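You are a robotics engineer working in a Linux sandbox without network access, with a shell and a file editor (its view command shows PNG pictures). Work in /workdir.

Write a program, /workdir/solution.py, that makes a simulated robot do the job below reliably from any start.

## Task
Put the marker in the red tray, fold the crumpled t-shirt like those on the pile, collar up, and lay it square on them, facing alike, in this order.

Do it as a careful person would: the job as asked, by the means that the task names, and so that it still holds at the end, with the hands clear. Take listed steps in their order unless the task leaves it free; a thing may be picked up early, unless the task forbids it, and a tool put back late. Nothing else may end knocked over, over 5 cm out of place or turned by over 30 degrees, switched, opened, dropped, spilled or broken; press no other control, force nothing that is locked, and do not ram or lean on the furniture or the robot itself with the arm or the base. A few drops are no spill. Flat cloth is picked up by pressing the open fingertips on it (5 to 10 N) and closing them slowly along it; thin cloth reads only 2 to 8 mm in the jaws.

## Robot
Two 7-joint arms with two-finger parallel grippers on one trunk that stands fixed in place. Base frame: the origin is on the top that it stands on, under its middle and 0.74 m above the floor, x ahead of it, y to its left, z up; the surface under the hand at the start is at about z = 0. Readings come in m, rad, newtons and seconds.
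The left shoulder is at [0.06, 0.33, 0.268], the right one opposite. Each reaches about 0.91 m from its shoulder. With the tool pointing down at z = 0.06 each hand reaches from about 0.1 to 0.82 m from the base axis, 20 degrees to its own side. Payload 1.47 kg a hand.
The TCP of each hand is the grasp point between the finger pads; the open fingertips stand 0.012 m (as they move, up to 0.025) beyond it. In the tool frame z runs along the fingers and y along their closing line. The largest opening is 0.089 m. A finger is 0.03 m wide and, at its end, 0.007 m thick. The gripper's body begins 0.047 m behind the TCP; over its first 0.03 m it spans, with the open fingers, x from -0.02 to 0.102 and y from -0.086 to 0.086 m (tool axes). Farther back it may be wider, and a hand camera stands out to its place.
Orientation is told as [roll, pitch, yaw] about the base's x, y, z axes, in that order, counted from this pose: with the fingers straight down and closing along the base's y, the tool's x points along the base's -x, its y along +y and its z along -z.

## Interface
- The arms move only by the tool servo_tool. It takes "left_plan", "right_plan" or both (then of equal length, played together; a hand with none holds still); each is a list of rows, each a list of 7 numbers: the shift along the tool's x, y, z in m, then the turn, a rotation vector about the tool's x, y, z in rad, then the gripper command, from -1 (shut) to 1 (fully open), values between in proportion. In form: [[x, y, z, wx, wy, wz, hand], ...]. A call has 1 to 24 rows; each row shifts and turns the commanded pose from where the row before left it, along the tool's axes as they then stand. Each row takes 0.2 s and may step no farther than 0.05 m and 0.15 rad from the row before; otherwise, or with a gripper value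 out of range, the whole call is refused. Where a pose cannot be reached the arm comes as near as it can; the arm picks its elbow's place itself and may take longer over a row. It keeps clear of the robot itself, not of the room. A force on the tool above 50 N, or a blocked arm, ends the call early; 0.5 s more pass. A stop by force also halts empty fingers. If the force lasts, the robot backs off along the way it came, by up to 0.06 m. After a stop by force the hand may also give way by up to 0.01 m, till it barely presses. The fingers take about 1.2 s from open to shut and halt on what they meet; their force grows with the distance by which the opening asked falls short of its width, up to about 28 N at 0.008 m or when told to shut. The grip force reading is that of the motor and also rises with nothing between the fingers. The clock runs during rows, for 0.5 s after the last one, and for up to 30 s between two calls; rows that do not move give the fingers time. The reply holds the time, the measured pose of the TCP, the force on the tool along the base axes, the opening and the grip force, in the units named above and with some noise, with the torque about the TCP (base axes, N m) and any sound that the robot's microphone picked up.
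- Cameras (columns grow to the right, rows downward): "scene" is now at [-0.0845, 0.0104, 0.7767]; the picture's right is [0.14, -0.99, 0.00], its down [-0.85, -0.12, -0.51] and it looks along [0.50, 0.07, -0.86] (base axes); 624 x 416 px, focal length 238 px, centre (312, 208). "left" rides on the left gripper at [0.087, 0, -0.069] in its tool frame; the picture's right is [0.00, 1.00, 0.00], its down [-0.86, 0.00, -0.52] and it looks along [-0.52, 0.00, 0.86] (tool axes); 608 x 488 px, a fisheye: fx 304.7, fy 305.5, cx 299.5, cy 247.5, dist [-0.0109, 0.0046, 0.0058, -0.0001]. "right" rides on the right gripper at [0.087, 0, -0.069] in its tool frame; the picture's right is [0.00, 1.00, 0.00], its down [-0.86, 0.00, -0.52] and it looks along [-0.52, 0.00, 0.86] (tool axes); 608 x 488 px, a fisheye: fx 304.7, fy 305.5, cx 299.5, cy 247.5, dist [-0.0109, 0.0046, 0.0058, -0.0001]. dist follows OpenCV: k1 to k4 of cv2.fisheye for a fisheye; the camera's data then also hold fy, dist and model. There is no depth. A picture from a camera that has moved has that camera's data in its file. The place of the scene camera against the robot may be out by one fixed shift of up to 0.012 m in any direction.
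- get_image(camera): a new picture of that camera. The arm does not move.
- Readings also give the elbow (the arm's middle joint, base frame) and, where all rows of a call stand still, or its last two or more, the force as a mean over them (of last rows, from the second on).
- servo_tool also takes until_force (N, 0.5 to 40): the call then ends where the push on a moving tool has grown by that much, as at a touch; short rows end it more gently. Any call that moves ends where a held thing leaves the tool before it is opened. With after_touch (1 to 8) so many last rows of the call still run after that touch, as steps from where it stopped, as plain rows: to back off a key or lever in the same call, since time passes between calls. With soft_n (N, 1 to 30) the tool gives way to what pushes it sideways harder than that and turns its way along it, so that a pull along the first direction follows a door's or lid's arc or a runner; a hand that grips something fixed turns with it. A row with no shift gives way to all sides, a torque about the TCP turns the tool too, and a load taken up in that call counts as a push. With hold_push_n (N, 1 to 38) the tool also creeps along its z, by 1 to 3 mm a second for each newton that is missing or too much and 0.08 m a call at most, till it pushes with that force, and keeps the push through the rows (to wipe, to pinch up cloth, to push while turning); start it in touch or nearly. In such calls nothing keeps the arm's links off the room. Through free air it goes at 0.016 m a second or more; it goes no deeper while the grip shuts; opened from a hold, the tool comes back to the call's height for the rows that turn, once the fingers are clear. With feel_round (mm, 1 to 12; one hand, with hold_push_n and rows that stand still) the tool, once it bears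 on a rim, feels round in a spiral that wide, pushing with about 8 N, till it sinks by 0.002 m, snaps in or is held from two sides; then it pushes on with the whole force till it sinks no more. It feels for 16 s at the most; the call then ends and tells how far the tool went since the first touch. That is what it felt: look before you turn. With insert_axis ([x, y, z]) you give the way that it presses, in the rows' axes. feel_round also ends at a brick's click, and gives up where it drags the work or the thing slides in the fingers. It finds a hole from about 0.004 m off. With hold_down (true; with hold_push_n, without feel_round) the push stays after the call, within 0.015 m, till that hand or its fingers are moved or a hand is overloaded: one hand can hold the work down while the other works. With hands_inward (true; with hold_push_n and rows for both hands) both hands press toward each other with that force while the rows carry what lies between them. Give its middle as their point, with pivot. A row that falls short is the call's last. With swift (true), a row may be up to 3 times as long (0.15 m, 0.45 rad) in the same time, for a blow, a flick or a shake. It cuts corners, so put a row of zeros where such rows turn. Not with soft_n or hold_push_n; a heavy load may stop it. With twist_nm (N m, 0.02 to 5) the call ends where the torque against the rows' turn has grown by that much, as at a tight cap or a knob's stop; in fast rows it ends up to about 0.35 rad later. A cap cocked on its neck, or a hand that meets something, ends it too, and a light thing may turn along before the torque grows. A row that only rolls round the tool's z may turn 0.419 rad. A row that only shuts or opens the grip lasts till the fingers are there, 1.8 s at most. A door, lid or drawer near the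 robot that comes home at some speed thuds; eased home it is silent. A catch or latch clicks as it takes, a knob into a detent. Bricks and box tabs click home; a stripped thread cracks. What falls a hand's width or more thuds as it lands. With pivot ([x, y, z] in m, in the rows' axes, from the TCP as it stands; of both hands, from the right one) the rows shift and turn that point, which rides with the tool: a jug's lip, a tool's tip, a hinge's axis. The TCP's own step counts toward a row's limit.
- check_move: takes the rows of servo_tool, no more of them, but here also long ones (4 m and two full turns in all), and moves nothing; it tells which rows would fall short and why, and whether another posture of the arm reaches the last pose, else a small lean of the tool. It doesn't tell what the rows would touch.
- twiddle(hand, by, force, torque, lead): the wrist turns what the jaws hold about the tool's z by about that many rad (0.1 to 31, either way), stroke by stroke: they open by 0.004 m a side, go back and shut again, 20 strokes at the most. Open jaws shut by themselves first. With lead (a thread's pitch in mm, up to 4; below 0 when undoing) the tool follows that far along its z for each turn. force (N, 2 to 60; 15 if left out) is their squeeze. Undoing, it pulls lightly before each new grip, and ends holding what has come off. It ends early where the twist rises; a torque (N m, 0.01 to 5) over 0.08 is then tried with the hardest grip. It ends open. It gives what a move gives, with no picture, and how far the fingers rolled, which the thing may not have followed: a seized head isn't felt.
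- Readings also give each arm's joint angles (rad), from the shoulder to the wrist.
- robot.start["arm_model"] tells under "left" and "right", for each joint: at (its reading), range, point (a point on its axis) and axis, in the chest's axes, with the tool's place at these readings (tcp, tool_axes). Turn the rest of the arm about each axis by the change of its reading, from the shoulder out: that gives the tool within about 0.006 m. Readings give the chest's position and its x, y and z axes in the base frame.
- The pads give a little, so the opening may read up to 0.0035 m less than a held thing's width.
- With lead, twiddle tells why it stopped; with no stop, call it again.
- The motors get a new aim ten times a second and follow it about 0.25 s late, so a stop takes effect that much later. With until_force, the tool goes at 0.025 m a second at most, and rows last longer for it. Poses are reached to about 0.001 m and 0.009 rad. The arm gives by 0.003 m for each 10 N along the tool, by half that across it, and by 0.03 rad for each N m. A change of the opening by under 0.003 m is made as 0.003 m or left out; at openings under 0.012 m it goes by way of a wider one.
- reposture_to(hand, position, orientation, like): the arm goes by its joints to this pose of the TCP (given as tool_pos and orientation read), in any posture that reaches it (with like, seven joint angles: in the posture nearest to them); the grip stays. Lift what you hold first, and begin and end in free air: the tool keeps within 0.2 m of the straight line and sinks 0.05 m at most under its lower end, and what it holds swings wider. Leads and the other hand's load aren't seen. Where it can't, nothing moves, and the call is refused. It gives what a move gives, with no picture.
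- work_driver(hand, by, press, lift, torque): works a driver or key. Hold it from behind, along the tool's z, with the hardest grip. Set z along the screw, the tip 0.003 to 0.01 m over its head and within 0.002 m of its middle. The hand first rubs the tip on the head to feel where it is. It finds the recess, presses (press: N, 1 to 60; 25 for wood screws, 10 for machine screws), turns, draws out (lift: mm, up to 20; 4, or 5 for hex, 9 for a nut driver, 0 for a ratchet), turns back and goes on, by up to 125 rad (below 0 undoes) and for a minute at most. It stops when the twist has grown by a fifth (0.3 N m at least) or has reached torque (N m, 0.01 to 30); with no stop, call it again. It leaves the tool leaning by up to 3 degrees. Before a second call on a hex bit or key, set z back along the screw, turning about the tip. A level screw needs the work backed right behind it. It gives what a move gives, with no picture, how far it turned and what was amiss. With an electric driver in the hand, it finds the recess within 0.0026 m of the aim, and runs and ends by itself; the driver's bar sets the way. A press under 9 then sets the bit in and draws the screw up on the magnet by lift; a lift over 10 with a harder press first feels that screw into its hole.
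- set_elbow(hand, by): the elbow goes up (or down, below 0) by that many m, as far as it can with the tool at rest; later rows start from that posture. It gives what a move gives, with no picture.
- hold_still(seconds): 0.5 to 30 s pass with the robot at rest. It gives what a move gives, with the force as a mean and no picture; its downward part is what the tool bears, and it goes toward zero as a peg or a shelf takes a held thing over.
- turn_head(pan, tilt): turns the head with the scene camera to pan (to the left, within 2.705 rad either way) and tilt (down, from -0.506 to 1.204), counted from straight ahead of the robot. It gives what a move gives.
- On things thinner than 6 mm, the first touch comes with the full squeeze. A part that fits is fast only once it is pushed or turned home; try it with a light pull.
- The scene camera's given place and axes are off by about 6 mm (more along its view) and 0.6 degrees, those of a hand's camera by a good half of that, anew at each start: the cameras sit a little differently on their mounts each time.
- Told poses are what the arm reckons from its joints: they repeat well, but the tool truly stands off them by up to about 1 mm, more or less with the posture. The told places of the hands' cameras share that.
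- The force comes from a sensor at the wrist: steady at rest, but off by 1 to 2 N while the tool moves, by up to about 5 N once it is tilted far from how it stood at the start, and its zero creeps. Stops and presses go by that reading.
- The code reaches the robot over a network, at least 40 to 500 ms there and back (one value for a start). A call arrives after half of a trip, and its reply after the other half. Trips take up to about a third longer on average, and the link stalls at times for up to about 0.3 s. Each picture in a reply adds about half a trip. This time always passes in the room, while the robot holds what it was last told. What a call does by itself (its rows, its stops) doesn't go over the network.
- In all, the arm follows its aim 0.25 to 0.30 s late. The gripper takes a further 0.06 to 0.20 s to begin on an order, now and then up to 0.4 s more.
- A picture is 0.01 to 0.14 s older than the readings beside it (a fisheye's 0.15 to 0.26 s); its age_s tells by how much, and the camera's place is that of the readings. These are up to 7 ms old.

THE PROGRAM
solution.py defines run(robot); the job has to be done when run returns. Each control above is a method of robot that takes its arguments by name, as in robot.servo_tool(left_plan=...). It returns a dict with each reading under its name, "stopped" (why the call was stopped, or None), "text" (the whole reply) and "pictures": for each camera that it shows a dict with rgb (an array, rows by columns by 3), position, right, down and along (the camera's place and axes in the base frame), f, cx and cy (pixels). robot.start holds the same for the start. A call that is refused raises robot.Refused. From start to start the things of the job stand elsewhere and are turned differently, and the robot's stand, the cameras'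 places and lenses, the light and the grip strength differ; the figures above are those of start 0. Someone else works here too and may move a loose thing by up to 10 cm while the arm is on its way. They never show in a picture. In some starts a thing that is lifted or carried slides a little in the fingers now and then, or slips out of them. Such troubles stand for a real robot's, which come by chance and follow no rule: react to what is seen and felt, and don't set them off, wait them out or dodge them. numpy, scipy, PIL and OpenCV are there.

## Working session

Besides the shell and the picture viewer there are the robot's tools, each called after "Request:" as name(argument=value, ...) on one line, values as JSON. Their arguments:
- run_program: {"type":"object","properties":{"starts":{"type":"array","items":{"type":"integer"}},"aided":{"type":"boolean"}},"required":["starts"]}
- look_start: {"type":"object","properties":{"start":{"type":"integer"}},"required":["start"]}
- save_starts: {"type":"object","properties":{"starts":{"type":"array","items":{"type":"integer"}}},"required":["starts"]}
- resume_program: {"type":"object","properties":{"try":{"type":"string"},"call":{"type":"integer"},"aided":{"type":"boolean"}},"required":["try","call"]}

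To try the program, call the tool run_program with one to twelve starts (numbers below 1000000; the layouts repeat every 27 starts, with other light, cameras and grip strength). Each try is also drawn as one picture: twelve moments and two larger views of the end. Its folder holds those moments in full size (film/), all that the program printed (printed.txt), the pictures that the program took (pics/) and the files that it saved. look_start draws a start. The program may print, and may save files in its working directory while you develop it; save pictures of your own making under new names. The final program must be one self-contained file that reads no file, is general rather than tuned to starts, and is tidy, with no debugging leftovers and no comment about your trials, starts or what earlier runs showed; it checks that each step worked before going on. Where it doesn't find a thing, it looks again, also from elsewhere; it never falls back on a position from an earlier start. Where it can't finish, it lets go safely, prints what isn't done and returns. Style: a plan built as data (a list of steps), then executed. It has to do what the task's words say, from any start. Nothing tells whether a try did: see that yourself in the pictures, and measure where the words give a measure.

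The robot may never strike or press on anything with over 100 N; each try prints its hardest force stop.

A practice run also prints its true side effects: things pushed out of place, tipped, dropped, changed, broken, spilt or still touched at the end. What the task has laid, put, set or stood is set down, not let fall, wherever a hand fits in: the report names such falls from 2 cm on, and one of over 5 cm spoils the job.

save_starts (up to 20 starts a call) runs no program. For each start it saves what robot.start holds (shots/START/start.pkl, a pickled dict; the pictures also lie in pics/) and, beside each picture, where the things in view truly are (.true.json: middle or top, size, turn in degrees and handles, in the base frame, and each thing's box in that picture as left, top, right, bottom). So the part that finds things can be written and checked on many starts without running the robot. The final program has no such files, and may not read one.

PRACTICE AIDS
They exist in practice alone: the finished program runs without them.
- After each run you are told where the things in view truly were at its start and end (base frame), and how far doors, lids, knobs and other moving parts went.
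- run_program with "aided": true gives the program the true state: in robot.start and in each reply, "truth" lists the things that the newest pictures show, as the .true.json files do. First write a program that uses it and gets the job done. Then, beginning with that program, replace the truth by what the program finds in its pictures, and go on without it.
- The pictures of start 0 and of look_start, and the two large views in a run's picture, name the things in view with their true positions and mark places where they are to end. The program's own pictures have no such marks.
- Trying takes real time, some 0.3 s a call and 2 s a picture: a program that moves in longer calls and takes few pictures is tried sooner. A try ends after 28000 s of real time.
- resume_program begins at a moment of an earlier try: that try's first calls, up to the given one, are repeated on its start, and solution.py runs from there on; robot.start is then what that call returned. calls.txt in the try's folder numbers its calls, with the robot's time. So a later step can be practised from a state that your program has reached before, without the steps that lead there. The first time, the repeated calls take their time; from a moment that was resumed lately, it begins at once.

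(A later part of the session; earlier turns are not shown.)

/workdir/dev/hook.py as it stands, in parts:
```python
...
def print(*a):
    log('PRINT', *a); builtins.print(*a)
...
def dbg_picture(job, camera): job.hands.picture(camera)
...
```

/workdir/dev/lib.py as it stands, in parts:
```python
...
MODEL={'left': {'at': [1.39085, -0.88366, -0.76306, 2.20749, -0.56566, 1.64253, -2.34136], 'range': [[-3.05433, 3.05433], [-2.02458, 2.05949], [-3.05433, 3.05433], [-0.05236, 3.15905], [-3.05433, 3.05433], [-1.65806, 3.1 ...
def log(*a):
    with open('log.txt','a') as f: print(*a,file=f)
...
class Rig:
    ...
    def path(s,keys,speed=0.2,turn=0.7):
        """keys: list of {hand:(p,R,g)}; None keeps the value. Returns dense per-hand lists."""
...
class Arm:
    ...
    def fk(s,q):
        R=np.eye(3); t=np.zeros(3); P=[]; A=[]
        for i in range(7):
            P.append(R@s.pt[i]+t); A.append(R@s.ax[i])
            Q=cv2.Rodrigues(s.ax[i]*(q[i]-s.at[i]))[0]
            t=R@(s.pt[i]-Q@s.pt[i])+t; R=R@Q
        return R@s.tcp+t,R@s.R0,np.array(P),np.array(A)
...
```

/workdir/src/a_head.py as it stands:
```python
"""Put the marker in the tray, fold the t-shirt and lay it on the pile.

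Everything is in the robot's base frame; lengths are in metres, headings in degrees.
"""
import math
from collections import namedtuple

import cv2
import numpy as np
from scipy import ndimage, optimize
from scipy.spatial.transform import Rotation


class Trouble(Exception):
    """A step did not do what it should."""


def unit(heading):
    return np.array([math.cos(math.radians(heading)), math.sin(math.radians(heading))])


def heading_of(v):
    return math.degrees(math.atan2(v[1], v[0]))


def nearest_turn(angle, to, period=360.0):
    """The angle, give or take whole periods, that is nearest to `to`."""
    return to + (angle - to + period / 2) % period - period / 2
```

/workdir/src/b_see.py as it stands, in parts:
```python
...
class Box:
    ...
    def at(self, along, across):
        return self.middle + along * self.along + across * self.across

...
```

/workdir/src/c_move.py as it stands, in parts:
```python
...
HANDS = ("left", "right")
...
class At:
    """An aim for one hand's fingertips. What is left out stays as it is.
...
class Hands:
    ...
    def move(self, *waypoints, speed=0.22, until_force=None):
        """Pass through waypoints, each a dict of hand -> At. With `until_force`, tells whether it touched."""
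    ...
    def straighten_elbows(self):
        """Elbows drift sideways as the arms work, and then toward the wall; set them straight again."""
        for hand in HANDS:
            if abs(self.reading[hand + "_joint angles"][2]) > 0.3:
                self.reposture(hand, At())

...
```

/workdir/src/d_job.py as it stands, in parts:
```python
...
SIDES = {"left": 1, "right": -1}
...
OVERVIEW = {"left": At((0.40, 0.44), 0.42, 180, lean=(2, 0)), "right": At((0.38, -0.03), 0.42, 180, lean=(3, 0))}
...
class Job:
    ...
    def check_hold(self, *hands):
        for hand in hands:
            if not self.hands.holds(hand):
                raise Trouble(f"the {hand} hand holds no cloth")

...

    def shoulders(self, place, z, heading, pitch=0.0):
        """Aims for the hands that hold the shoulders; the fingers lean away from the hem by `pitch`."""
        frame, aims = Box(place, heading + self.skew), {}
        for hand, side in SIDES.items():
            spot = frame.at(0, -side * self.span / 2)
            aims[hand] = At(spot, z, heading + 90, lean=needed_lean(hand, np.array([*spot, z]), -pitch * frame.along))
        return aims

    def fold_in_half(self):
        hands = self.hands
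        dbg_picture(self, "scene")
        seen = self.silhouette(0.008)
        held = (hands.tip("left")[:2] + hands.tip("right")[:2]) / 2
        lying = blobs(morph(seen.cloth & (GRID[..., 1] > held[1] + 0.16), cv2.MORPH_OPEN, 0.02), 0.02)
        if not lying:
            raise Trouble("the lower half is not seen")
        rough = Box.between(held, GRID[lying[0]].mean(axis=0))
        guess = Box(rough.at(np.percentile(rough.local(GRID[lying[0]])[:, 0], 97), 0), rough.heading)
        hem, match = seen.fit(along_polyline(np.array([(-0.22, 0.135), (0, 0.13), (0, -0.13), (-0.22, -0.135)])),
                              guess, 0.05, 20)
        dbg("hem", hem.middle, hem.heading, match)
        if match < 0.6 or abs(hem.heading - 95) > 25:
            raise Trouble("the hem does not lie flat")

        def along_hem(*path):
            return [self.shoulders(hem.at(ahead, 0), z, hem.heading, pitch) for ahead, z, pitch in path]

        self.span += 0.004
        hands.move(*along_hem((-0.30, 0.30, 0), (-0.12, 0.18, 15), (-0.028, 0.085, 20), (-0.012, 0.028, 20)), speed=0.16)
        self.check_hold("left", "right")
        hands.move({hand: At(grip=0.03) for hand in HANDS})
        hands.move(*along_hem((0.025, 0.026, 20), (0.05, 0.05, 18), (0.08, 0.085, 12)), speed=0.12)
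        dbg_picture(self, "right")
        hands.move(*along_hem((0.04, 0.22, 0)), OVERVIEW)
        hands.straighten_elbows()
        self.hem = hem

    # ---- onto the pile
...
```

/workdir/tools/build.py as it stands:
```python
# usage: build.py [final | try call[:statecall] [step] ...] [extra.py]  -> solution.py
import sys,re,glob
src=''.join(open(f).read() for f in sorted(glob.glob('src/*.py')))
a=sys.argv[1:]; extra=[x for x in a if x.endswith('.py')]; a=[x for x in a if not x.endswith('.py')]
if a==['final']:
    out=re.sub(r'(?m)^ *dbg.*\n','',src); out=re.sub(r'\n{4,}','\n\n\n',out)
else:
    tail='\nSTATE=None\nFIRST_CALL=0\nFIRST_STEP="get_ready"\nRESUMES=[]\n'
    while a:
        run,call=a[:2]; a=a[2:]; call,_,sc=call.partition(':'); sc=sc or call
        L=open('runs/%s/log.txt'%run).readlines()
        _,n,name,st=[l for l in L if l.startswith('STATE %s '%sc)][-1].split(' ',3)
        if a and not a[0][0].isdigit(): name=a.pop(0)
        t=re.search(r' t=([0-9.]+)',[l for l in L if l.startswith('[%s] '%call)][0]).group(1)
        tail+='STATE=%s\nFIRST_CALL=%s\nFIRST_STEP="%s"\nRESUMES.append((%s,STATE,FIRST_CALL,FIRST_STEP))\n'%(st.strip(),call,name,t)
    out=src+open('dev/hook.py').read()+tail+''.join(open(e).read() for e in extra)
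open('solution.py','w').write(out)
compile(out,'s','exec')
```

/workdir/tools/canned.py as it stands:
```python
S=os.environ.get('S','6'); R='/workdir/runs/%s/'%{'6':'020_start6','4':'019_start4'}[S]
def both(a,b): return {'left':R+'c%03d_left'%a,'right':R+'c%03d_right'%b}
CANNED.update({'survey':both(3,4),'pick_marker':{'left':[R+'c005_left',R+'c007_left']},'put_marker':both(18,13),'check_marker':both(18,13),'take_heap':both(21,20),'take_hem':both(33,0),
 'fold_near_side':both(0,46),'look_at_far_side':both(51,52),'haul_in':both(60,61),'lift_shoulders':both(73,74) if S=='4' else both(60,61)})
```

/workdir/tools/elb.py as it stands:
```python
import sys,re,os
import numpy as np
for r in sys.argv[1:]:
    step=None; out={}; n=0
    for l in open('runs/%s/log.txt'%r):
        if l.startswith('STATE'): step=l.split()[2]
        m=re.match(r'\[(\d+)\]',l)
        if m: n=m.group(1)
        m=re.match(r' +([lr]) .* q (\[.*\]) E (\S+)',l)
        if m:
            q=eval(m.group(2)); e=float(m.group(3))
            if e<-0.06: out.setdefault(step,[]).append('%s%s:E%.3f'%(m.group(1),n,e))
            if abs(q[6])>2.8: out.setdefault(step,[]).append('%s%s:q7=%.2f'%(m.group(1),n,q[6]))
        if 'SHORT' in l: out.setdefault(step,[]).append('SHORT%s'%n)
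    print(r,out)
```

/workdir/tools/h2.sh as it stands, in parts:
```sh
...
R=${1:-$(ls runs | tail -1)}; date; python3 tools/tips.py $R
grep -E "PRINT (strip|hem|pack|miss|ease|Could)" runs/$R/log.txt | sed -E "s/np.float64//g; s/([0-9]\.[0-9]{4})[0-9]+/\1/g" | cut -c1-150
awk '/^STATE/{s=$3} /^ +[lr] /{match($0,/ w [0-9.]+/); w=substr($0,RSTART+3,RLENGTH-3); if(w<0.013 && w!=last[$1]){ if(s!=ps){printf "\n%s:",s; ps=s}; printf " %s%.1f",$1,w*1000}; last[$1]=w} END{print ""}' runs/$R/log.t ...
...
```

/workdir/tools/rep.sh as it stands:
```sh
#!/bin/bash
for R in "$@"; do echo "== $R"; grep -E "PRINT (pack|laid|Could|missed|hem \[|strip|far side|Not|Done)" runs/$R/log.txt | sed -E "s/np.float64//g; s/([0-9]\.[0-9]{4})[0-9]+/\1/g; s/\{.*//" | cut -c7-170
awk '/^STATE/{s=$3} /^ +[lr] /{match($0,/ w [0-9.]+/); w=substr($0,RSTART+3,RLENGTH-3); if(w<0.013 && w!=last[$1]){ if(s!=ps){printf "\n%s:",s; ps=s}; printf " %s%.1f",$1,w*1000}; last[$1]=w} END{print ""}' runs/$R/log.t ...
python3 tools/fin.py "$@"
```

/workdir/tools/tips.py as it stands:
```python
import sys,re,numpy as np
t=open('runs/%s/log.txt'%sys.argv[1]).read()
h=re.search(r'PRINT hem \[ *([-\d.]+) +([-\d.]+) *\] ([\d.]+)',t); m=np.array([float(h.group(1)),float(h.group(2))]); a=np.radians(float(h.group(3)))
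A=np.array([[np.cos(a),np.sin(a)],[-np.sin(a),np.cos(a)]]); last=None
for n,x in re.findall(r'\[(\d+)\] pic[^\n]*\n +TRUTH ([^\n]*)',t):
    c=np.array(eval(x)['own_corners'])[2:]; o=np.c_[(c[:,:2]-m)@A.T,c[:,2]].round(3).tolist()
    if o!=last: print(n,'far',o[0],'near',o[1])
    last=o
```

View /workdir/v/m1.png

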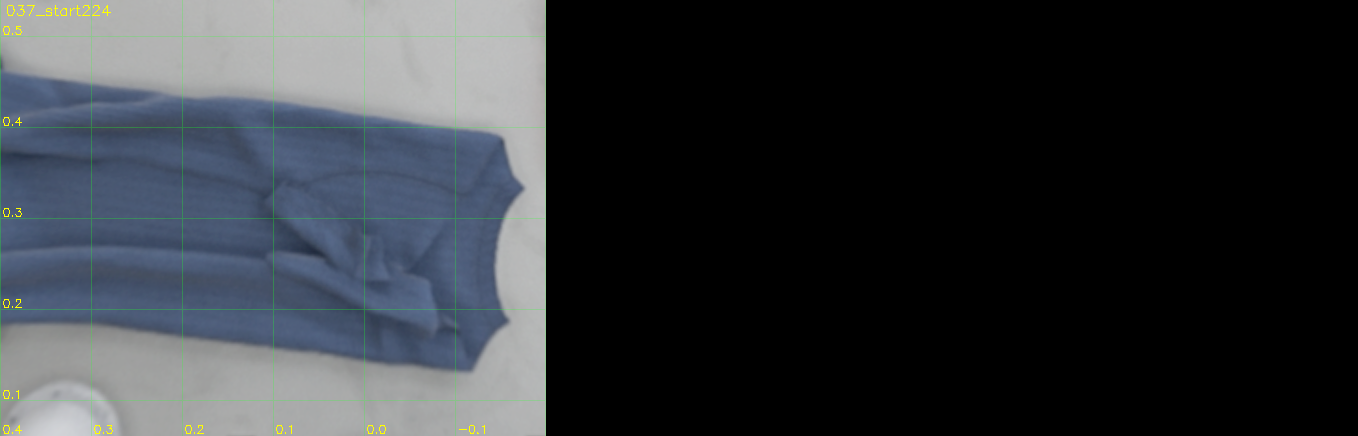

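```bash
cd /workdir && R=037_start224; awk '/^STATE [0-9]+ fold_in_half/{p=1} p' runs/$R/log.txt | grep -vE "TRUTH|^STATE" | sed -E 's/ +/ /g' | cut -c1-190; R=036_start224; awk '/^STATE [0-9]+ fold_in_half/{p=1} p' runs/$R/log.txt | grep -E "^ +[lr] " | sed -E 's/ +/ /g' | cut -c1-190; ls tools; sed -n 1,60p tools/mock.py
```

```text
[73] pic c073_scene 0.016
[74] pic c074_left 0.165
[75] pic c075_right 0.195
PRINT hem [0.3465 0.2072] 97.14653509780314 1.0
[76] servo_tool rows=18 t=154.9 real=344 
 l [0.4491, 0.2157, 0.0508] [20.0, -0.0, -173.0] F [0.3, -0.2, 0.4] w 0.0037 q [-1.32, 0.75, 1.35, 2.52, -0.8, 0.55, 0.78] E 0.1611
 r [0.2462, 0.1918, 0.0494] [20.0, -1.0, -173.0] F [0.0, -0.5, 0.4] w 0.0027 q [1.11, 0.77, 0.24, 1.44, -0.29, 1.3, 1.31] E 0.156
[77] servo_tool rows=1 t=156.6 real=366 
 l [0.4493, 0.2159, 0.0509] [20.0, -0.0, -173.0] F [0.1, 0.1, 0.2] w 0.0296 q [-1.32, 0.75, 1.35, 2.52, -0.8, 0.55, 0.78] E 0.1611
 r [0.246, 0.1916, 0.0493] [20.0, -1.0, -173.0] F [0.2, -0.5, 0.1] w 0.0299 q [1.11, 0.77, 0.24, 1.44, -0.29, 1.3, 1.31] E 0.156
[78] servo_tool rows=6 t=159.6 real=410 stopped in row 4 (left hand): the arm was blocked (arm near the other arm); the commanded pose is now the measured one
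 l [0.4439, 0.2529, 0.0504] [20.0, 0.0, -173.0] F [0.1, 0.0, 0.4] w 0.0296 q [-0.59, 0.1, 0.68, 2.57, 0.62, 0.49, -0.34] E 0.1368
 r [0.2412, 0.2284, 0.0504] [20.0, -1.0, -173.0] F [0.3, -0.2, 1.1] w 0.0299 q [1.16, 0.89, 0.23, 1.22, -0.29, 1.39, 1.32] E 0.153
PRINT Could not fold the shirt in half: a move was stopped: stopped in row 4 (left hand): the arm was blocked (arm near the other arm); the commanded pose is now the measured one.
[79] servo_tool rows=1 t=161.0 real=434 
 l [0.4436, 0.2525, 0.05] [20.0, 0.0, -173.0] F [0.3, 0.1, 0.1] w 0.0394 q [-0.59, 0.1, 0.68, 2.57, 0.62, 0.49, -0.34] E 0.1368
 r [0.2412, 0.2271, 0.0484] [20.0, -1.0, -173.0] F [0.2, -0.4, 0.2] w 0.0401 q [1.16, 0.9, 0.23, 1.22, -0.29, 1.39, 1.31] E 0.153
[80] servo_tool rows=6 t=164.0 real=481 
 l [0.4451, 0.244, 0.2753] [0.0, -0.0, -173.0] F [0.0, 0.0, 0.0] w 0.0394 q [0.15, -0.28, 0.06, 2.19, 0.02, 1.23, 0.33] E 0.03
 r [0.2424, 0.2192, 0.2743] [0.0, -0.0, -173.0] F [0.1, -0.5, -0.2] w 0.0401 q [1.01, 0.37, 0.3, 1.44, -0.11, 1.35, 1.2] E 0.128
PRINT Not done: fold the shirt in half; measure the folded shirt; draw the pile within reach; take hold of the folded shirt; lift it; lay it on the pile; see that it lies square.
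 l [0.4515, 0.2211, 0.0508] [20.0, 0.0, -172.0] F [0.0, -0.3, 0.2] w 0.0027 q [-0.14, 0.11, 0.32, 2.53, 0.67, 0.48, -0.29] E 0.1441
 r [0.2323, 0.1937, 0.0507] [20.0, -0.0, -173.0] F [0.2, -0.7, 0.5] w 0.0031 q [1.14, 0.75, 0.22, 1.47, -0.28, 1.28, 1.33] E 0.149
 l [0.4512, 0.2211, 0.0507] [20.0, 0.0, -172.0] F [0.0, 0.1, 0.2] w 0.0296 q [-0.14, 0.11, 0.32, 2.54, 0.67, 0.48, -0.29] E 0.144
 r [0.2321, 0.1932, 0.0508] [20.0, -0.0, -173.0] F [0.2, -0.4, 0.3] w 0.0299 q [1.14, 0.75, 0.22, 1.47, -0.28, 1.28, 1.33] E 0.1489
 l [0.4471, 0.2573, 0.0465] [20.0, -0.0, -173.0] F [0.1, 0.0, 0.1] w 0.0296 q [-0.2, 0.11, 0.28, 2.55, 0.66, 0.52, -0.38] E 0.1431
 r [0.2269, 0.2296, 0.0463] [20.0, -0.0, -173.0] F [0.4, -0.6, 0.5] w 0.0303 q [1.19, 0.88, 0.22, 1.24, -0.28, 1.37, 1.33] E 0.1458
 l [0.443, 0.2857, 0.0476] [15.0, 0.0, -173.0] F [0.5, -0.1, 0.1] w 0.0296 q [-0.2, 0.08, 0.24, 2.57, 0.52, 0.5, -0.3] E 0.1341
 r [0.2229, 0.2577, 0.0475] [15.0, -0.0, -173.0] F [0.3, -0.9, 0.1] w 0.0303 q [1.19, 0.91, 0.23, 1.19, -0.27, 1.32, 1.33] E 0.146
 l [0.4386, 0.3142, 0.0587] [12.0, -0.0, -173.0] F [0.0, -0.1, 0.1] w 0.0296 q [-0.22, 0.03, 0.2, 2.58, 0.4, 0.55, -0.24] E 0.121
 r [0.2196, 0.2865, 0.0588] [12.0, -0.0, -173.0] F [0.6, -0.7, -0.2] w 0.0303 q [1.21, 0.96, 0.23, 1.08, -0.26, 1.33, 1.33] E 0.1439
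 l [0.3976, 0.44, 0.4442] [0.0, 2.0, -180.0] F [0.2, -0.1, -0.1] w 0.0296 q [0.56, -0.49, -0.6, 1.78, -0.27, 1.73, -0.03] E -0.0081
 r [0.3806, -0.0314, 0.4437] [0.0, 3.0, 180.0] F [0.2, -0.7, 0.1] w 0.0299 q [0.71, -0.09, 0.05, 1.53, -0.03, 1.67, 0.77] E 0.0769
build.py
canned.py
elb.py
fin.py
h2.sh
hf.sh
lg.sh
m.py
mock.py
mont.py
o.py
reach.py
rep.sh
st.py
t2.py
t3.py
tips.py
tperc.py
vis.py
import sys,os,pickle,inspect; sys.path.insert(0,'/workdir/tools'); sys.path.insert(0,'/workdir/dev')
import numpy as np, vis
from lib import Arm,MODEL,from_rpy,rpy,Rot
R5='/workdir/runs/005_start14/pics/'; R8='/workdir/runs/008_start14/pics/'
CANNED={'survey':{'left':R5+'005_left','right':R5+'004_right'},'pick_marker':{'left':R5+'005_left'},'put_marker':{'left':R5+'005_left','right':R5+'004_right'},
 'take_sleeve':{'right':R5+'004_right'},'take_hem':{'left':R5+'015_left'},None:{'left':R8+'049_left','right':R8+'050_right','scene':R8+'048_scene'}}
if os.path.exists('/workdir/tools/canned.py'): exec(open('/workdir/tools/canned.py').read())
def seg(a,b,c,d):
    t=np.linspace(0,1,9)[:,None]; P=a+t*(b-a); Q=c+t*(d-c)
    return np.linalg.norm(P[:,None]-Q[None],axis=2).min()
class Mock:
    class Refused(Exception): pass
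    def __init__(s,state=None):
        s.start=pickle.load(open('/workdir/shots/14/start.pkl','rb')); s.t=0
        s.arm={h:Arm(MODEL[h]) for h in MODEL}; s.p={h:np.array(s.start[h+'_tool_pos']) for h in MODEL}
        s.R={h:from_rpy(s.start[h+'_orientation']) for h in MODEL}; s.q={h:np.array(s.start[h+'_joint angles']) for h in MODEL}; s.w={h:0.089 for h in MODEL}
        if state:
            for h in MODEL:
                s.p[h],s.R[h]=G['tool_pose'](np.array(state[h][1])); s.w[h]=max(state[h][1][6],0.003); s.q[h]=s.arm[h].ik(s.p[h],s.R[h],[0,-0.4,0,1.9,0,1.5,0],300)[0]
            s.start=s.reply()
    def step(s): return [f.function for f in inspect.stack() if f.filename=='sol' and f.function not in('call','run','attempt','_run','carry_out')]
    def reply(s,stopped=None):
        r={'clock':s.t,'stopped':stopped,'text':''}
        for h in MODEL: r.update({h+'_tool_pos':s.p[h].round(4).tolist(),h+'_orientation':rpy(s.R[h]).tolist(),h+'_gripper_width':s.w[h],h+'_contact_force':[0,0,0],h+'_joint angles':s.q[h].tolist(),h+'_finger_force':0})
        return r
    def reposture_to(s,hand,position,orientation,like):
        s.p[hand]=np.array(position); s.R[hand]=from_rpy(orientation); s.q[hand],e=s.arm[hand].ik(s.p[hand],s.R[hand],like,300); s.t+=4
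        return s.reply()
    def links(s,h):
        c,C,P,A=s.arm[h].fk(s.q[h]); b=P[0]*[1,1,0]
        return [(b,P[0],0.06),(P[0],P[3],0.06),(P[3],P[4],0.05),(P[4],P[6],0.05),(P[6],c-0.06*C[:,2],0.045),(c-0.07*C[:,2],c-0.07*C[:,2]+0.08*C[:,0],0.025),(c-0.06*C[:,2],c+0.02*C[:,2],0.02)]
    def servo_tool(s,until_force=None,**k):
        plans={h:k[h+'_plan'] for h in MODEL if h+'_plan' in k}; n=len(next(iter(plans.values()))); assert 1<=n<=24
        worst={}; gap=(1,); names=s.step()
        for i in range(n):
            for h,rows in plans.items():
                r=rows[i]; assert np.linalg.norm(r[:3])<=0.05 and np.linalg.norm(r[3:6])<=0.15,r
                s.p[h]=s.p[h]+s.R[h]@r[:3]; s.R[h]=s.R[h]@Rot.from_rotvec(r[3:6]).as_matrix()
                s.w[h]=max((r[6]+1)*0.0445,0.02 if any("marker" in x for x in names) else 0.006)
                s.q[h],e=s.arm[h].ik(s.p[h],s.R[h],s.q[h])
                if e>0.002: worst[h]=(round(e,3),s.p[h].round(2),s.q[h].round(2))
            for h in MODEL:
                ex=s.arm[h].fk(s.q[h])[2][2][0]
                if ex<-0.085: worst[h+' elbow']=min(worst.get(h+' elbow',0),round(float(ex),3))
            L,R=s.links('left'),s.links('right')
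            gap=min([gap]+[(round(seg(a,b,c,d)-r1-r2,3),i1,i2) for i1,(a,b,r1) in enumerate(L) for i2,(c,d,r2) in enumerate(R)])
        s.t+=0.2*n+0.6
        if worst or gap[0]<0.05: print('MOCK',names[-1],worst,gap)
        if until_force:
            for h in plans:
                if s.p[h][2]<0.028 and "push" not in names: s.p[h][2]=0.028; s.t+=1.2; return s.reply('touch')
        return s.reply()
    def set_elbow(s,hand,by):
        import math
        d=s.p[hand][:2]-[0.06,0.33 if hand=='left' else -0.33]; q=s.q[hand].copy(); q[0]=math.atan2(d[1],d[0])*(-1 if hand=='left' else 1); q[2]=q[4]=0
        s.q[hand]=s.arm[hand].ik(s.p[hand],s.R[hand],q,200)[0]; return s.reply()
    def turn_head(s,**k): return s.reply()
    def hold_still(s,seconds): s.t+=seconds; return s.reply()
    def get_image(s,camera):
        f=None
```

```bash
cd /workdir && cat > tools/gap.py <<'E'
import sys,re; sys.path.insert(0,'/workdir/dev'); import numpy as np
from lib import Arm,MODEL
arm={h:Arm(MODEL[h]) for h in MODEL}
def seg(a,b,c,d):
    t=np.linspace(0,1,15)[:,None]; P=a+t*(b-a); Q=c+t*(d-c)
    return np.linalg.norm(P[:,None]-Q[None],axis=2).min()
def links(h,q):
    c,C,P,A=arm[h].fk(np.array(q)); b=P[0]*[1,1,0]
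    return [(b,P[0],0.06),(P[0],P[3],0.06),(P[3],P[4],0.05),(P[4],P[6],0.05),(P[6],c-0.06*C[:,2],0.045),(c-0.07*C[:,2],c-0.07*C[:,2]+0.08*C[:,0],0.025),(c-0.06*C[:,2],c+0.02*C[:,2],0.02)]
def gap(ql,qr):
    L,R=links('left',ql),links('right',qr)
    return min((round(float(seg(a,b,c,d)-r1-r2),3),i1,i2) for i1,(a,b,r1) in enumerate(L) for i2,(c,d,r2) in enumerate(R))
if __name__=='__main__':
  for R in sys.argv[1:]:
    step=None; q={}; out=[]
    for line in open('/workdir/runs/%s/log.txt'%R):
        if line.startswith('STATE'): step=line.split()[2]
        m=re.match(r'\[(\d+)\]',line)
        if m: n=m.group(1)
        m=re.match(r' +([lr]) .* q (\[[^]]*\])',line)
        if m:
            q[m.group(1)]=eval(m.group(2))
            if len(q)==2 and m.group(1)=='r':
                g=gap(q['l'],q['r'])
                if g[0]<0.06: out.append('%s:%s %s'%(n,step[:9],g))
    print(R,'; '.join(out))
E
python3 tools/gap.py 036_start224 037_start224 035_start224 028_start224 027_start224 031_start250 031_start247
```

```text
036_start224 68:lift_shou (0.051, 4, 5); 70:lift_shou (0.05, 4, 5); 71:lift_shou (0.047, 4, 5); 72:lift_shou (0.022, 4, 5); 75:fold_in_h (0.038, 2, 2); 77:fold_in_h (0.036, 2, 2); 78:fold_in_h (0.033, 2, 2); 80:fold_in_h (0.032, 2, 2); 82:fold_in_h (0.029, 2, 2)
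037_start224 68:lift_shou (0.046, 4, 5); 70:lift_shou (0.048, 4, 5); 71:lift_shou (0.048, 4, 5); 72:lift_shou (0.027, 4, 5); 76:fold_in_h (0.056, 4, 5); 77:fold_in_h (0.056, 4, 5); 78:fold_in_h (0.021, 2, 2); 79:fold_in_h (0.024, 2, 2); 80:fold_in_h (0.021, 2, 3)
035_start224 68:lift_shou (0.045, 4, 5); 70:lift_shou (0.046, 4, 5); 71:lift_shou (0.047, 4, 5); 72:lift_shou (0.021, 4, 5)
028_start224 68:lift_shou (0.046, 4, 5); 70:lift_shou (0.044, 4, 5); 71:lift_shou (0.043, 4, 5); 72:lift_shou (0.016, 4, 5); 76:fold_in_h (0.043, 4, 5); 78:fold_in_h (0.042, 4, 5)
027_start224 68:lift_shou (0.058, 4, 5); 70:lift_shou (0.054, 4, 5); 71:lift_shou (0.058, 4, 5); 72:lift_shou (0.028, 4, 5); 76:fold_in_h (0.059, 4, 5)
031_start250 81:lift_shou (0.056, 4, 5)
031_start247 
```

```bash
cd /workdir && cat > /tmp/g.py <<'E'
import sys; sys.path.insert(0,'tools'); from gap import *
G={}; exec(open('src/a_head.py').read()+open('src/b_see.py').read()+open('src/c_move.py').read(),G)
Box=G['Box']
def ik(h,spot,z,yaw,wish):
    lean=G['needed_lean'](h,np.array([*spot,z]),wish); p,R=G['tool_pose'](np.array([*spot,z,yaw,*lean,0]))
    b=G['heading_of'](np.array([*spot,z])-G['SHOULDERS'][h]); sw,tw=G['JOINT_SENSES'][h]*np.radians([b,b+180-yaw])
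    return arm[h].ik(p,R,[sw,-0.2,0,2.0,0,1.3,tw],200)[0]
for hx,hy in((0.345,0.207),(0.345,0.24),(0.30,0.22),(0.30,0.25)):
  for pl,pr in((0,0),(20,20),(0,20),(10,10),(0,10),(-10,10)):
    o=[]
    for ahead,z in((-0.012,0.028),(0.025,0.026),(0.05,0.05),(0.08,0.085),(0.04,0.22)):
        f=Box((hx,hy),96); f=Box(f.at(ahead,0),96); k=0 if z>0.2 else 1
        o.append(gap(ik('left',f.at(0,-0.102),z,186,-k*pl*f.along),ik('right',f.at(0,0.102),z,186,-k*pr*f.along)))
    print(hx,hy,pl,pr,o)
E
python3 /tmp/g.py
```

```text
0.345 0.207 0 0 [(0.054, 4, 5), (0.054, 4, 5), (0.052, 2, 3), (0.038, 2, 3), (0.021, 2, 3)]
0.345 0.207 20 20 [(0.026, 2, 2), (0.025, 2, 2), (0.018, 2, 2), (0.027, 2, 2), (0.021, 2, 3)]
0.345 0.207 0 20 [(0.019, 2, 2), (0.015, 2, 2), (0.006, 2, 2), (0.007, 2, 2), (0.021, 2, 3)]
0.345 0.207 10 10 [(0.045, 2, 3), (0.039, 2, 2), (0.029, 2, 2), (0.014, 2, 2), (0.021, 2, 3)]
0.345 0.207 0 10 [(0.042, 2, 2), (0.034, 2, 2), (0.023, 2, 2), (0.005, 2, 2), (0.021, 2, 3)]
0.345 0.207 -10 10 [(0.04, 2, 2), (0.033, 2, 2), (0.021, 2, 2), (-0.0, 2, 2), (0.021, 2, 3)]
0.345 0.24 0 0 [(0.054, 4, 5), (0.054, 2, 3), (0.045, 2, 3), (0.028, 2, 3), (0.009, 2, 3)]
0.345 0.24 20 20 [(0.022, 2, 2), (0.026, 2, 2), (0.035, 2, 2), (0.033, 1, 3), (0.009, 2, 3)]
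0.345 0.24 0 20 [(0.014, 2, 2), (0.015, 2, 2), (0.018, 2, 2), (0.02, 2, 2), (0.009, 2, 3)]
0.345 0.24 10 10 [(0.04, 2, 2), (0.033, 2, 2), (0.022, 2, 2), (0.026, 2, 2), (0.009, 2, 3)]
0.345 0.24 0 10 [(0.034, 2, 2), (0.027, 2, 2), (0.015, 2, 2), (0.015, 2, 2), (0.009, 2, 3)]
0.345 0.24 -10 10 [(0.032, 2, 2), (0.026, 2, 2), (0.013, 2, 2), (0.007, 2, 2), (0.009, 2, 3)]
0.3 0.22 0 0 [(0.054, 4, 5), (0.054, 4, 5), (0.041, 0, 3), (0.027, 0, 3), (0.02, 2, 3)]
0.3 0.22 20 20 [(0.026, 2, 2), (0.021, 1, 2), (0.013, 1, 2), (0.007, 0, 3), (0.02, 2, 3)]
0.3 0.22 0 20 [(0.018, 2, 2), (0.013, 2, 2), (0.005, 2, 2), (0.002, 2, 2), (0.02, 2, 3)]
0.3 0.22 10 10 [(0.046, 2, 3), (0.039, 0, 3), (0.027, 0, 3), (0.007, 2, 2), (0.02, 2, 3)]
0.3 0.22 0 10 [(0.043, 2, 3), (0.034, 2, 2), (0.021, 2, 2), (-0.003, 2, 2), (0.02, 2, 3)]
0.3 0.22 -10 10 [(0.042, 2, 2), (0.033, 2, 2), (0.017, 2, 2), (-0.007, 2, 2), (0.02, 2, 3)]
0.3 0.25 0 0 [(0.054, 4, 5), (0.041, 0, 3), (0.03, 0, 3), (0.02, 0, 3), (0.008, 2, 3)]
0.3 0.25 20 20 [(0.021, 2, 2), (0.011, 1, 2), (0.007, 1, 3), (0.001, 1, 3), (0.008, 2, 3)]
0.3 0.25 0 20 [(0.013, 2, 2), (0.011, 1, 2), (0.007, 1, 3), (0.002, 0, 3), (0.008, 2, 3)]
0.3 0.25 10 10 [(0.041, 2, 2), (0.028, 0, 3), (0.016, 2, 2), (0.012, 0, 3), (0.008, 2, 3)]
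0.3 0.25 0 10 [(0.035, 2, 2), (0.026, 2, 2), (0.009, 2, 2), (0.01, 2, 2), (0.008, 2, 3)]
0.3 0.25 -10 10 [(0.034, 2, 2), (0.026, 2, 2), (0.01, 2, 2), (0.003, 2, 2), (0.008, 2, 3)]
```

```bash
cd /workdir && python3 - <<'E'
s=open('src/d_job.py').read()
def rep(a,b):
    global s
    assert s.count(a)==1,(s.count(a),a); s=s.replace(a,b)
i=s.index('    def shoulders(self'); j=s.index('    def fold_in_half')
s=s[:i]+'''    def shoulders(self, place, z, heading):
        frame = Box(place, heading + self.skew)
        return {hand: At(frame.at(0, -side * self.span / 2), z, heading + 90) for hand, side in SIDES.items()}

'''+s[j:]
i=s.index('        def along_hem'); j=s.index('        self.hem = hem\n')
s=s[:i]+'''        def along_hem(*path):
            return [self.shoulders(hem.at(ahead, 0), z, hem.heading) for ahead, z in path]

        self.span += 0.006
        hands.move(*along_hem((-0.30, 0.30), (-0.12, 0.18), (-0.028, 0.085), (-0.012, 0.028)), speed=0.16)
        self.check_hold("left", "right")
        hands.move({hand: At(grip=0.03) for hand in HANDS})
        hands.move(*along_hem((0.025, 0.026), (0.05, 0.05), (0.062, 0.08)), speed=0.12)
        dbg_picture(self, "right")
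        hands.move(self.shoulders(hem.at(0.03, -0.04), 0.15, hem.heading), OVERVIEW)
        hands.straighten_elbows()
'''+s[j:]
open('src/d_job.py','w').write(s)
E
echo 'TIDY_UP=[]' > /tmp/p.py; python3 tools/build.py 027_start224 65 /tmp/p.py
```

```text
(no output)
```

Request:
resume_program(try="027_start224", call=65, aided=true)

```text
start 224: the program ran to its end; ended at 227 s after 45 calls; force stops 0; side effects: shirt pile was pushed out of place; picture: runs/038_start224/film.png
truly, at the start (base frame, m): marker middle [0.555, 0.329, 0.01], turned 90.0 degrees; red tray top [0.474, -0.277, 0.004], turned 89.0 degrees; blue work t-shirt middle [0.402, 0.104, 0.02], its own corners (two of the hem, then the upper outer ends) [[0.478, -0.149, 0.01], [0.417, 0.045, 0.001], [0.383, 0.145, 0.02], [0.412, -0.161, 0.006]], the middle of its top edge [0.374, 0.058, 0.002], 25% lying open; red tray middle [0.474, -0.277, 0.013], turned 89.0 degrees; folded blue t-shirt middle [0.327, 0.539, 0.029], turned 91.0 degrees; folded blue t-shirt middle [0.321, 0.533, 0.01], turned 89.0 degrees
truly, at the end (base frame, m): marker middle [0.472, -0.275, 0.014], turned -180.0 degrees; red tray top [0.474, -0.277, 0.004], turned 89.0 degrees; blue work t-shirt middle [0.417, 0.418, 0.053], its own corners (two of the hem, then the upper outer ends) [[0.264, 0.341, 0.046], [0.273, 0.454, 0.049], [0.418, 0.515, 0.054], [0.43, 0.376, 0.045]], the middle of its top edge [0.236, 0.427, 0.041], 29% lying open; folded blue t-shirt middle [0.388, 0.42, 0.029], turned 91.0 degrees; folded blue t-shirt middle [0.382, 0.415, 0.01], turned 88.0 degrees
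Done: the marker is in the tray, and the shirt lies folded on the pile.
```

```bash
cd /workdir; R=$(ls runs | tail -1); python3 tools/tips.py $R | head -6; grep "PRINT station" runs/$R/log.txt; python3 tools/gap.py $R; tools/rep.sh $R
```

```text
66 far [-0.219, 0.108, 0.018] near [-0.234, 0.181, 0.005]
73 far [-0.317, -0.078, 0.203] near [-0.366, 0.089, 0.305]
74 far [-0.316, -0.073, 0.204] near [-0.366, 0.089, 0.305]
75 far [-0.313, -0.073, 0.205] near [-0.366, 0.089, 0.305]
79 far [-0.124, -0.086, 0.014] near [-0.129, 0.055, 0.01]
102 far [-0.228, -0.085, 0.268] near [-0.266, 0.06, 0.253]
PRINT station -0.0865574794401127 [0.15  nan  nan  nan]
038_start224 68:lift_shou (0.045, 4, 5); 70:lift_shou (0.044, 4, 5); 71:lift_shou (0.045, 4, 5); 72:lift_shou (0.022, 4, 5); 76:fold_in_h (0.056, 4, 5); 77:fold_in_h (0.055, 4, 5); 78:fold_in_h (0.054, 4, 5); 96:take_pack (0.056, 0, 5); 98:take_pack (0.056, 0, 5); 99:take_pack (0.051, 0, 5); 100:take_pack (0.059, 0, 3)
== 038_start224
strip [ 0.2583 -0.1657] 82.2888 [0.2645 0.2635] 
hem [0.3454 0.2086] 96.4672 1.0
packet [0.3432 0.0939] -87.8218 0.3486 0.2940
laid [0.004  0.0054] -0.6958 stack [0.0059 0.0023] 0.0017 0.0315
Done: the marker is in the tray, and the shirt lies folded on the pile.
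;lift_shoulders: l2.4 r5.4 r2.4;take_packet: l6.8 r8.5;lift_packet: l5.4 r7.5;lay_packet: r7.1;
038_start224 {'fetch_pile': ['l87:q7=-2.81', 'l88:q7=-2.93']}
```

View /workdir/v/m1.png

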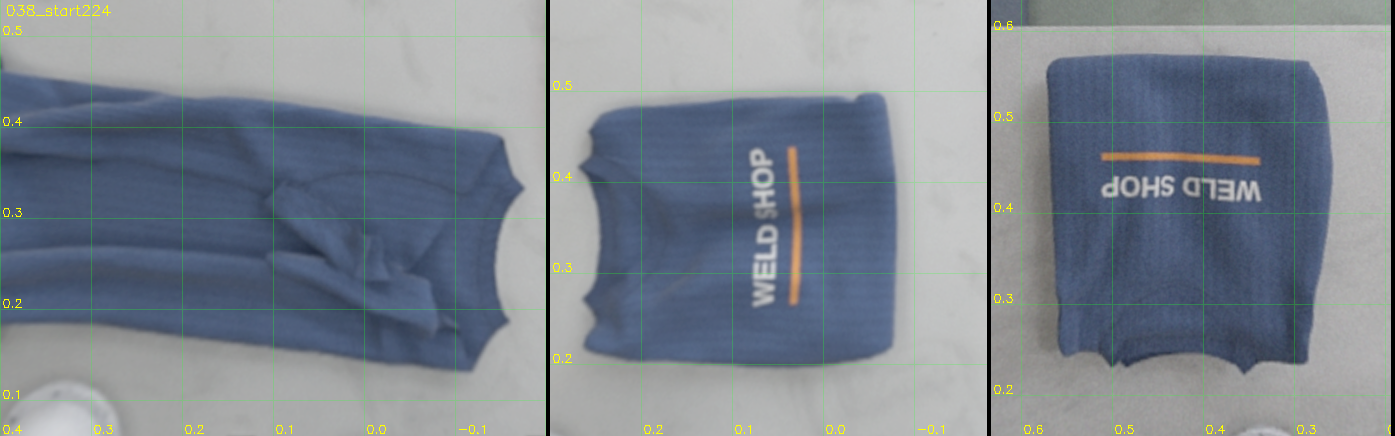

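```bash
cd /workdir && for R in 031_start247 025_start31 031_start250 025_start42 024_start34 024_start47; do echo "== $R"; grep -E "PRINT (near side|far side|strip|hem \[|packet|short|hauled)" runs/$R/log.txt | sed -E "s/np.float64//g; s/([0-9]\.[0-9]{3})[0-9]+/\1/g" | cut -c7-140; awk '/^STATE [0-9]+ lift_sh/{p=1} /^STATE [0-9]+ fold_in_h/{p=0} p' runs/$R/log.txt | grep -E "^ +[lr] " | tail -2 | cut -c1-60; done; python3 tools/gap.py 025_start31; python3 tools/fin.py 031_start247 025_start31
```

```text
== 031_start247
near side [ 0.260 -0.154] 87.861 1.0
far side [ 0.262 -0.156] 87.992 1.0 [0.131 0.111]
short {'left': (0.077), 'right': (0.108)}
hauled {'left': 0.05, 'right': (0.086)} {'left': array([0.446, 0.477]), 'right': array([ 0.447, -0.084])}
strip [ 0.269 -0.156] 87.131 [0.269 0.238] {'left': array([ 0.391 , -0.105]), 'right': array([ 0.149 , -0.099])}
hem [0.336 0.198 ] 92.700 0.949
      l [0.4532, -0.1342, 0.4146] [9.0, 6.0, -175.0] F [-0.5
      r [0.2187, -0.1561, 0.412] [16.0, -17.0, -178.0] F [0.
== 025_start31
near side [ 0.243 -0.143] 86.372 1.0
far side [ 0.241 -0.143] 86.243 1.0 [0.145 0.108]
short {'left': (0.073), 'right': (0.144)}
hauled {'left': 0.05, 'right': (0.127)} {'left': array([0.450, 0.484]), 'right': array([ 0.449, -0.080])}
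strip [ 0.230 -0.143 ] 82.871 [0.270 0.237 ] {'left': array([ 0.343 , -0.106]), 'right': array([ 0.129, -0.083])}
hem [0.306 0.199 ] 99.575 0.887
packet [0.313 0.086] -80.997 0.363 0.277
      l [0.4424, -0.1385, 0.4142] [9.0, 6.0, -176.0] F [0.2,
      r [0.2321, -0.1528, 0.4123] [14.0, -14.0, -179.0] F [-
== 031_start250
near side [ 0.247 -0.120] 84.056 1.0
far side [ 0.263 -0.121] 83.970 1.0 [0.136 0.141]
short {'left': (-0.032), 'right': (-0.035)}
strip [ 0.278 -0.123] 85.513 [0.267 0.253] {'left': array([ 0.394, -0.083]), 'right': array([ 0.160, -0.056 ])}
hem [0.344 0.211] 96.450 0.697
packet [0.354  0.092] -79.497 0.357 0.268
      l [0.4938, -0.1244, 0.4127] [12.0, 9.0, -172.0] F [0.3
      r [0.266, -0.1455, 0.4133] [9.0, -12.0, -174.0] F [-0.
== 025_start42
near side [ 0.264 -0.155] 86.786 1.0
far side [ 0.271 -0.159] 86.711 1.0 [0.138 0.136]
short {'left': (-0.003), 'right': (0.071)}
strip [ 0.286 -0.160] 86.763 [0.274 0.279] {'left': array([ 0.398, -0.113 ]), 'right': array([ 0.18  , -0.106])}
hem [0.328 0.196] 98.865 1.0
packet [0.346 0.071] -78.680 0.353 0.281
      l [0.4848, -0.1273, 0.4139] [12.0, 8.0, -171.0] F [-0.
      r [0.2759, -0.1634, 0.4137] [8.0, -13.0, -173.0] F [0.
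== 024_start34
near side [ 0.247 -0.049 ] 84.849 1.0
far side [ 0.256 -0.049] 83.456 1.0 [0.139 0.143]
short {'left': (-0.028), 'right': (0.018)}
strip [ 0.265 -0.050] 84.066 [0.267 0.279] {'left': array([ 0.375, -0.014]), 'right': array([0.166, 0.014])}
hem [0.303 0.263] 90.565 1.0
packet [0.307 0.141] -88.902 0.363 0.274
      l [0.4315, -0.0418, 0.3244] [8.0, -8.0, 179.0] F [0.0,
      r [0.2161, -0.0353, 0.3241] [2.0, -8.0, 180.0] F [0.1,
== 024_start47
near side [ 0.246 -0.074] 86.649 1.0
far side [ 0.256 -0.079] 87.500 1.0 [0.136 0.120]
short {'left': (0.072), 'right': (0.154)}
hauled {'left': (0.082), 'right': (0.129)} {'left': array([0.319, 0.553]), 'right': array([ 0.349, -0.013])} [ 0.082 -0.044] 76.493 1.
strip [ 0.291 -0.080] 87.733 [0.248 0.280] {'left': array([ 0.389 , -0.052]), 'right': array([ 0.196, -0.035 ])}
hem [0.311 0.233] 94.716 0.895
packet [0.323 0.125] -86.179 0.367 0.279
      l [0.4108, -0.0772, 0.3235] [10.0, -12.0, 180.0] F [-0
      r [0.215, -0.0721, 0.3234] [5.0, -16.0, -180.0] F [0.3
025_start31 87:lift_shou (0.059, 4, 5); 88:lift_shou (0.038, 4, 5); 112:lift_pack (0.059, 4, 5); 114:lift_pack (0.056, 4, 5); 119:lay_packe (0.037, 1, 4)
```

View /workdir/v/m1.png

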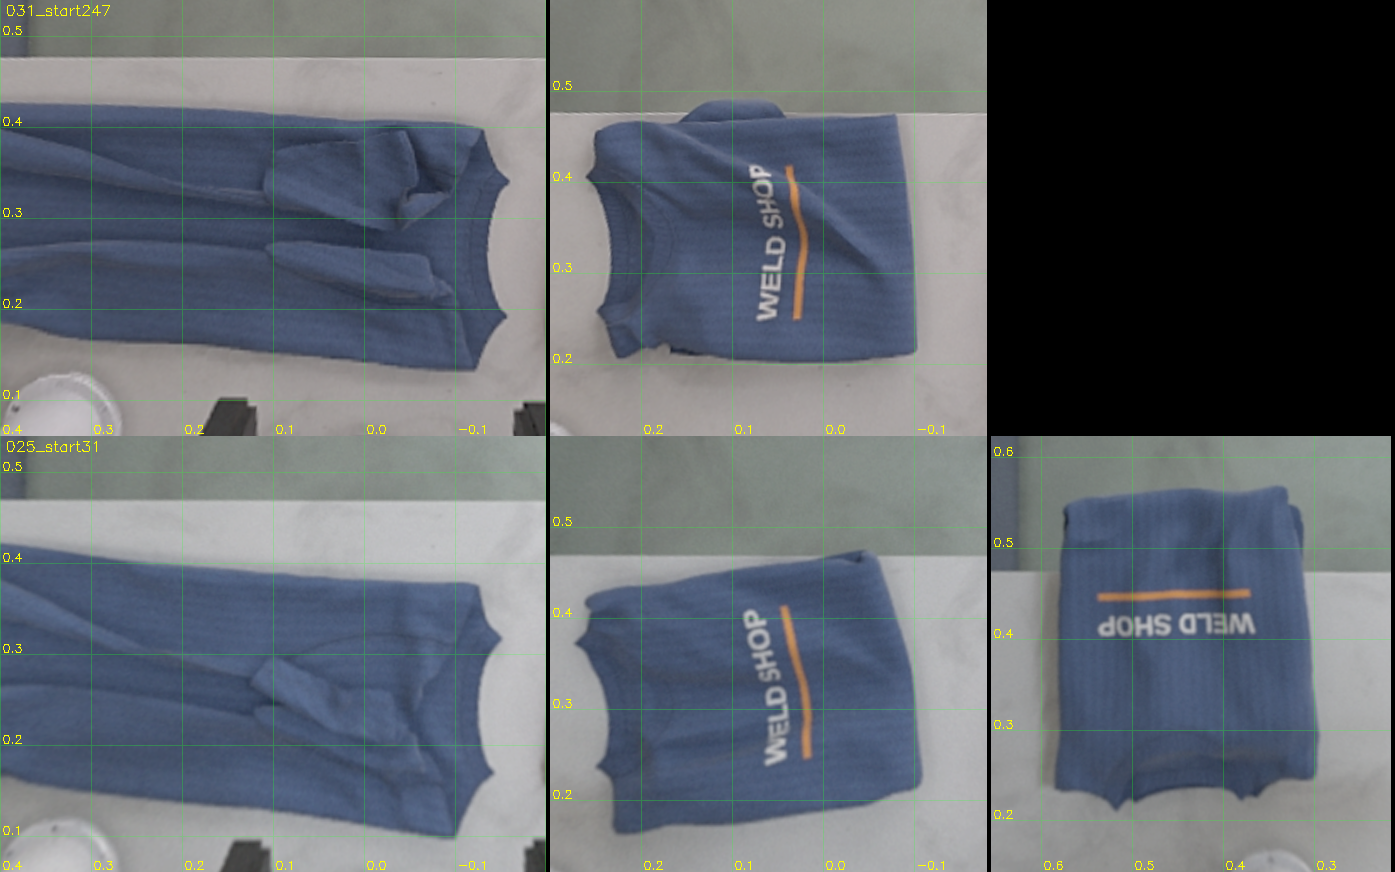

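```bash
cd /workdir && sed -i '/^for hx,hy/,$d' /tmp/g.py && cp /tmp/g.py tools/gik.py && cat >> /tmp/g.py <<'E'
for ax in (0.38,0.33,0.315,0.30):
  for ay in (-0.15,-0.10):
   for span in (0.2,0.19):
    o=[]
    for hd in (92,98):
      for z in (0.22,0.39):
        f=Box((ax,ay),hd)
        o.append(gap(ik('left',f.at(0,-span/2),z,hd+90,np.zeros(2)),ik('right',f.at(0,span/2),z,hd+90,np.zeros(2))))
    print(ax,ay,span,o)
E
python3 /tmp/g.py; grep -n "0.085\|0.335" dev/d_job_v8.txt dev/d_job_v7.txt | head; sed -n '/def haul_in/,/def fold_far/p' dev/d_job_v8.txt | head -12
```

```text
0.38 -0.15 0.2 [(0.033, 4, 5), (0.021, 4, 5), (0.031, 4, 5), (0.022, 4, 5)]
0.38 -0.15 0.19 [(0.024, 4, 5), (0.013, 4, 5), (0.022, 4, 5), (0.014, 4, 5)]
0.38 -0.1 0.2 [(0.041, 4, 5), (0.034, 4, 5), (0.039, 4, 5), (0.034, 4, 5)]
0.38 -0.1 0.19 [(0.032, 4, 5), (0.025, 4, 5), (0.03, 4, 5), (0.026, 4, 5)]
0.33 -0.15 0.2 [(0.024, 2, 3), (0.023, 4, 5), (0.026, 2, 3), (0.022, 4, 5)]
0.33 -0.15 0.19 [(0.018, 2, 3), (0.013, 4, 5), (0.019, 4, 5), (0.013, 4, 5)]
0.33 -0.1 0.2 [(0.037, 4, 5), (0.036, 4, 5), (0.034, 4, 5), (0.035, 4, 5)]
0.33 -0.1 0.19 [(0.028, 4, 5), (0.027, 4, 5), (0.025, 4, 5), (0.026, 4, 5)]
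0.315 -0.15 0.2 [(0.02, 2, 3), (0.024, 2, 3), (0.021, 2, 3), (0.023, 4, 5)]
0.315 -0.15 0.19 [(0.013, 2, 3), (0.014, 4, 5), (0.017, 2, 3), (0.014, 4, 5)]
0.315 -0.1 0.2 [(0.038, 4, 5), (0.037, 4, 5), (0.034, 4, 5), (0.036, 4, 5)]
0.315 -0.1 0.19 [(0.027, 4, 5), (0.028, 4, 5), (0.025, 4, 5), (0.026, 4, 5)]
0.3 -0.15 0.2 [(0.015, 2, 3), (0.021, 2, 3), (0.016, 2, 3), (0.024, 2, 3)]
0.3 -0.15 0.19 [(0.008, 2, 3), (0.014, 2, 3), (0.012, 2, 3), (0.016, 4, 5)]
0.3 -0.1 0.2 [(0.038, 4, 5), (0.038, 2, 3), (0.034, 4, 5), (0.035, 4, 5)]
0.3 -0.1 0.19 [(0.028, 4, 5), (0.029, 4, 5), (0.024, 4, 5), (0.026, 4, 5)]
dev/d_job_v8.txt:9:FAR_GRIPS = {"left": (0.635, 0.232), "right": (0.145, 0.335)}
dev/d_job_v8.txt:201:        over_heap = [{"left": At((self.edge - 0.18, 0.25), 0.085)}] if hands.tip("left")[1] > 0.3 else []
dev/d_job_v8.txt:202:        hands.move(*over_heap, {"left": At(before, 0.085, yaw)})
dev/d_job_v8.txt:414:        if short["left"] < 0.03 and short["right"] < 0.085:
dev/d_job_v7.txt:9:FAR_GRIPS = {"left": (0.635, 0.232), "right": (0.145, 0.335)}
dev/d_job_v7.txt:193:        over_heap = [{"left": At((self.edge - 0.18, 0.25), 0.085)}] if hands.tip("left")[1] > 0.3 else []
dev/d_job_v7.txt:194:        hands.move(*over_heap, {"left": At(before, 0.085, yaw)})
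dev/d_job_v7.txt:402:        if short["left"] < 0.03 and short["right"] < 0.085:
    def haul_in(self):
        """Where the far side hangs over the edge, a pleat along its fold line brings it on to the table."""
        hands, shirt = self.hands, self.shirt
        short = {hand: grip - self.room(shirt, station) for hand, (station, grip) in FAR_GRIPS.items()}
        dbg("short", short)
        if short["left"] < 0.03 and short["right"] < 0.085:
            return
        self.pinch({hand: (shirt.at(station, -min(grip, self.room(shirt, station) + 0.008)), shirt.heading + 90,
                           shirt.heading + 90) for hand, (station, grip) in HAUL_GRIPS.items()}, 0.02)
        spots = {hand: hands.tip(hand)[:2] for hand in HANDS}
        hauls = {hand: max(2 * (-shirt.local(spots[hand])[1] - self.folds[hand]) - 0.015, 0.05) for hand in HANDS}
        hands.move(*[{hand: At(spots[hand] + share * hauls[hand] * shirt.across,
```

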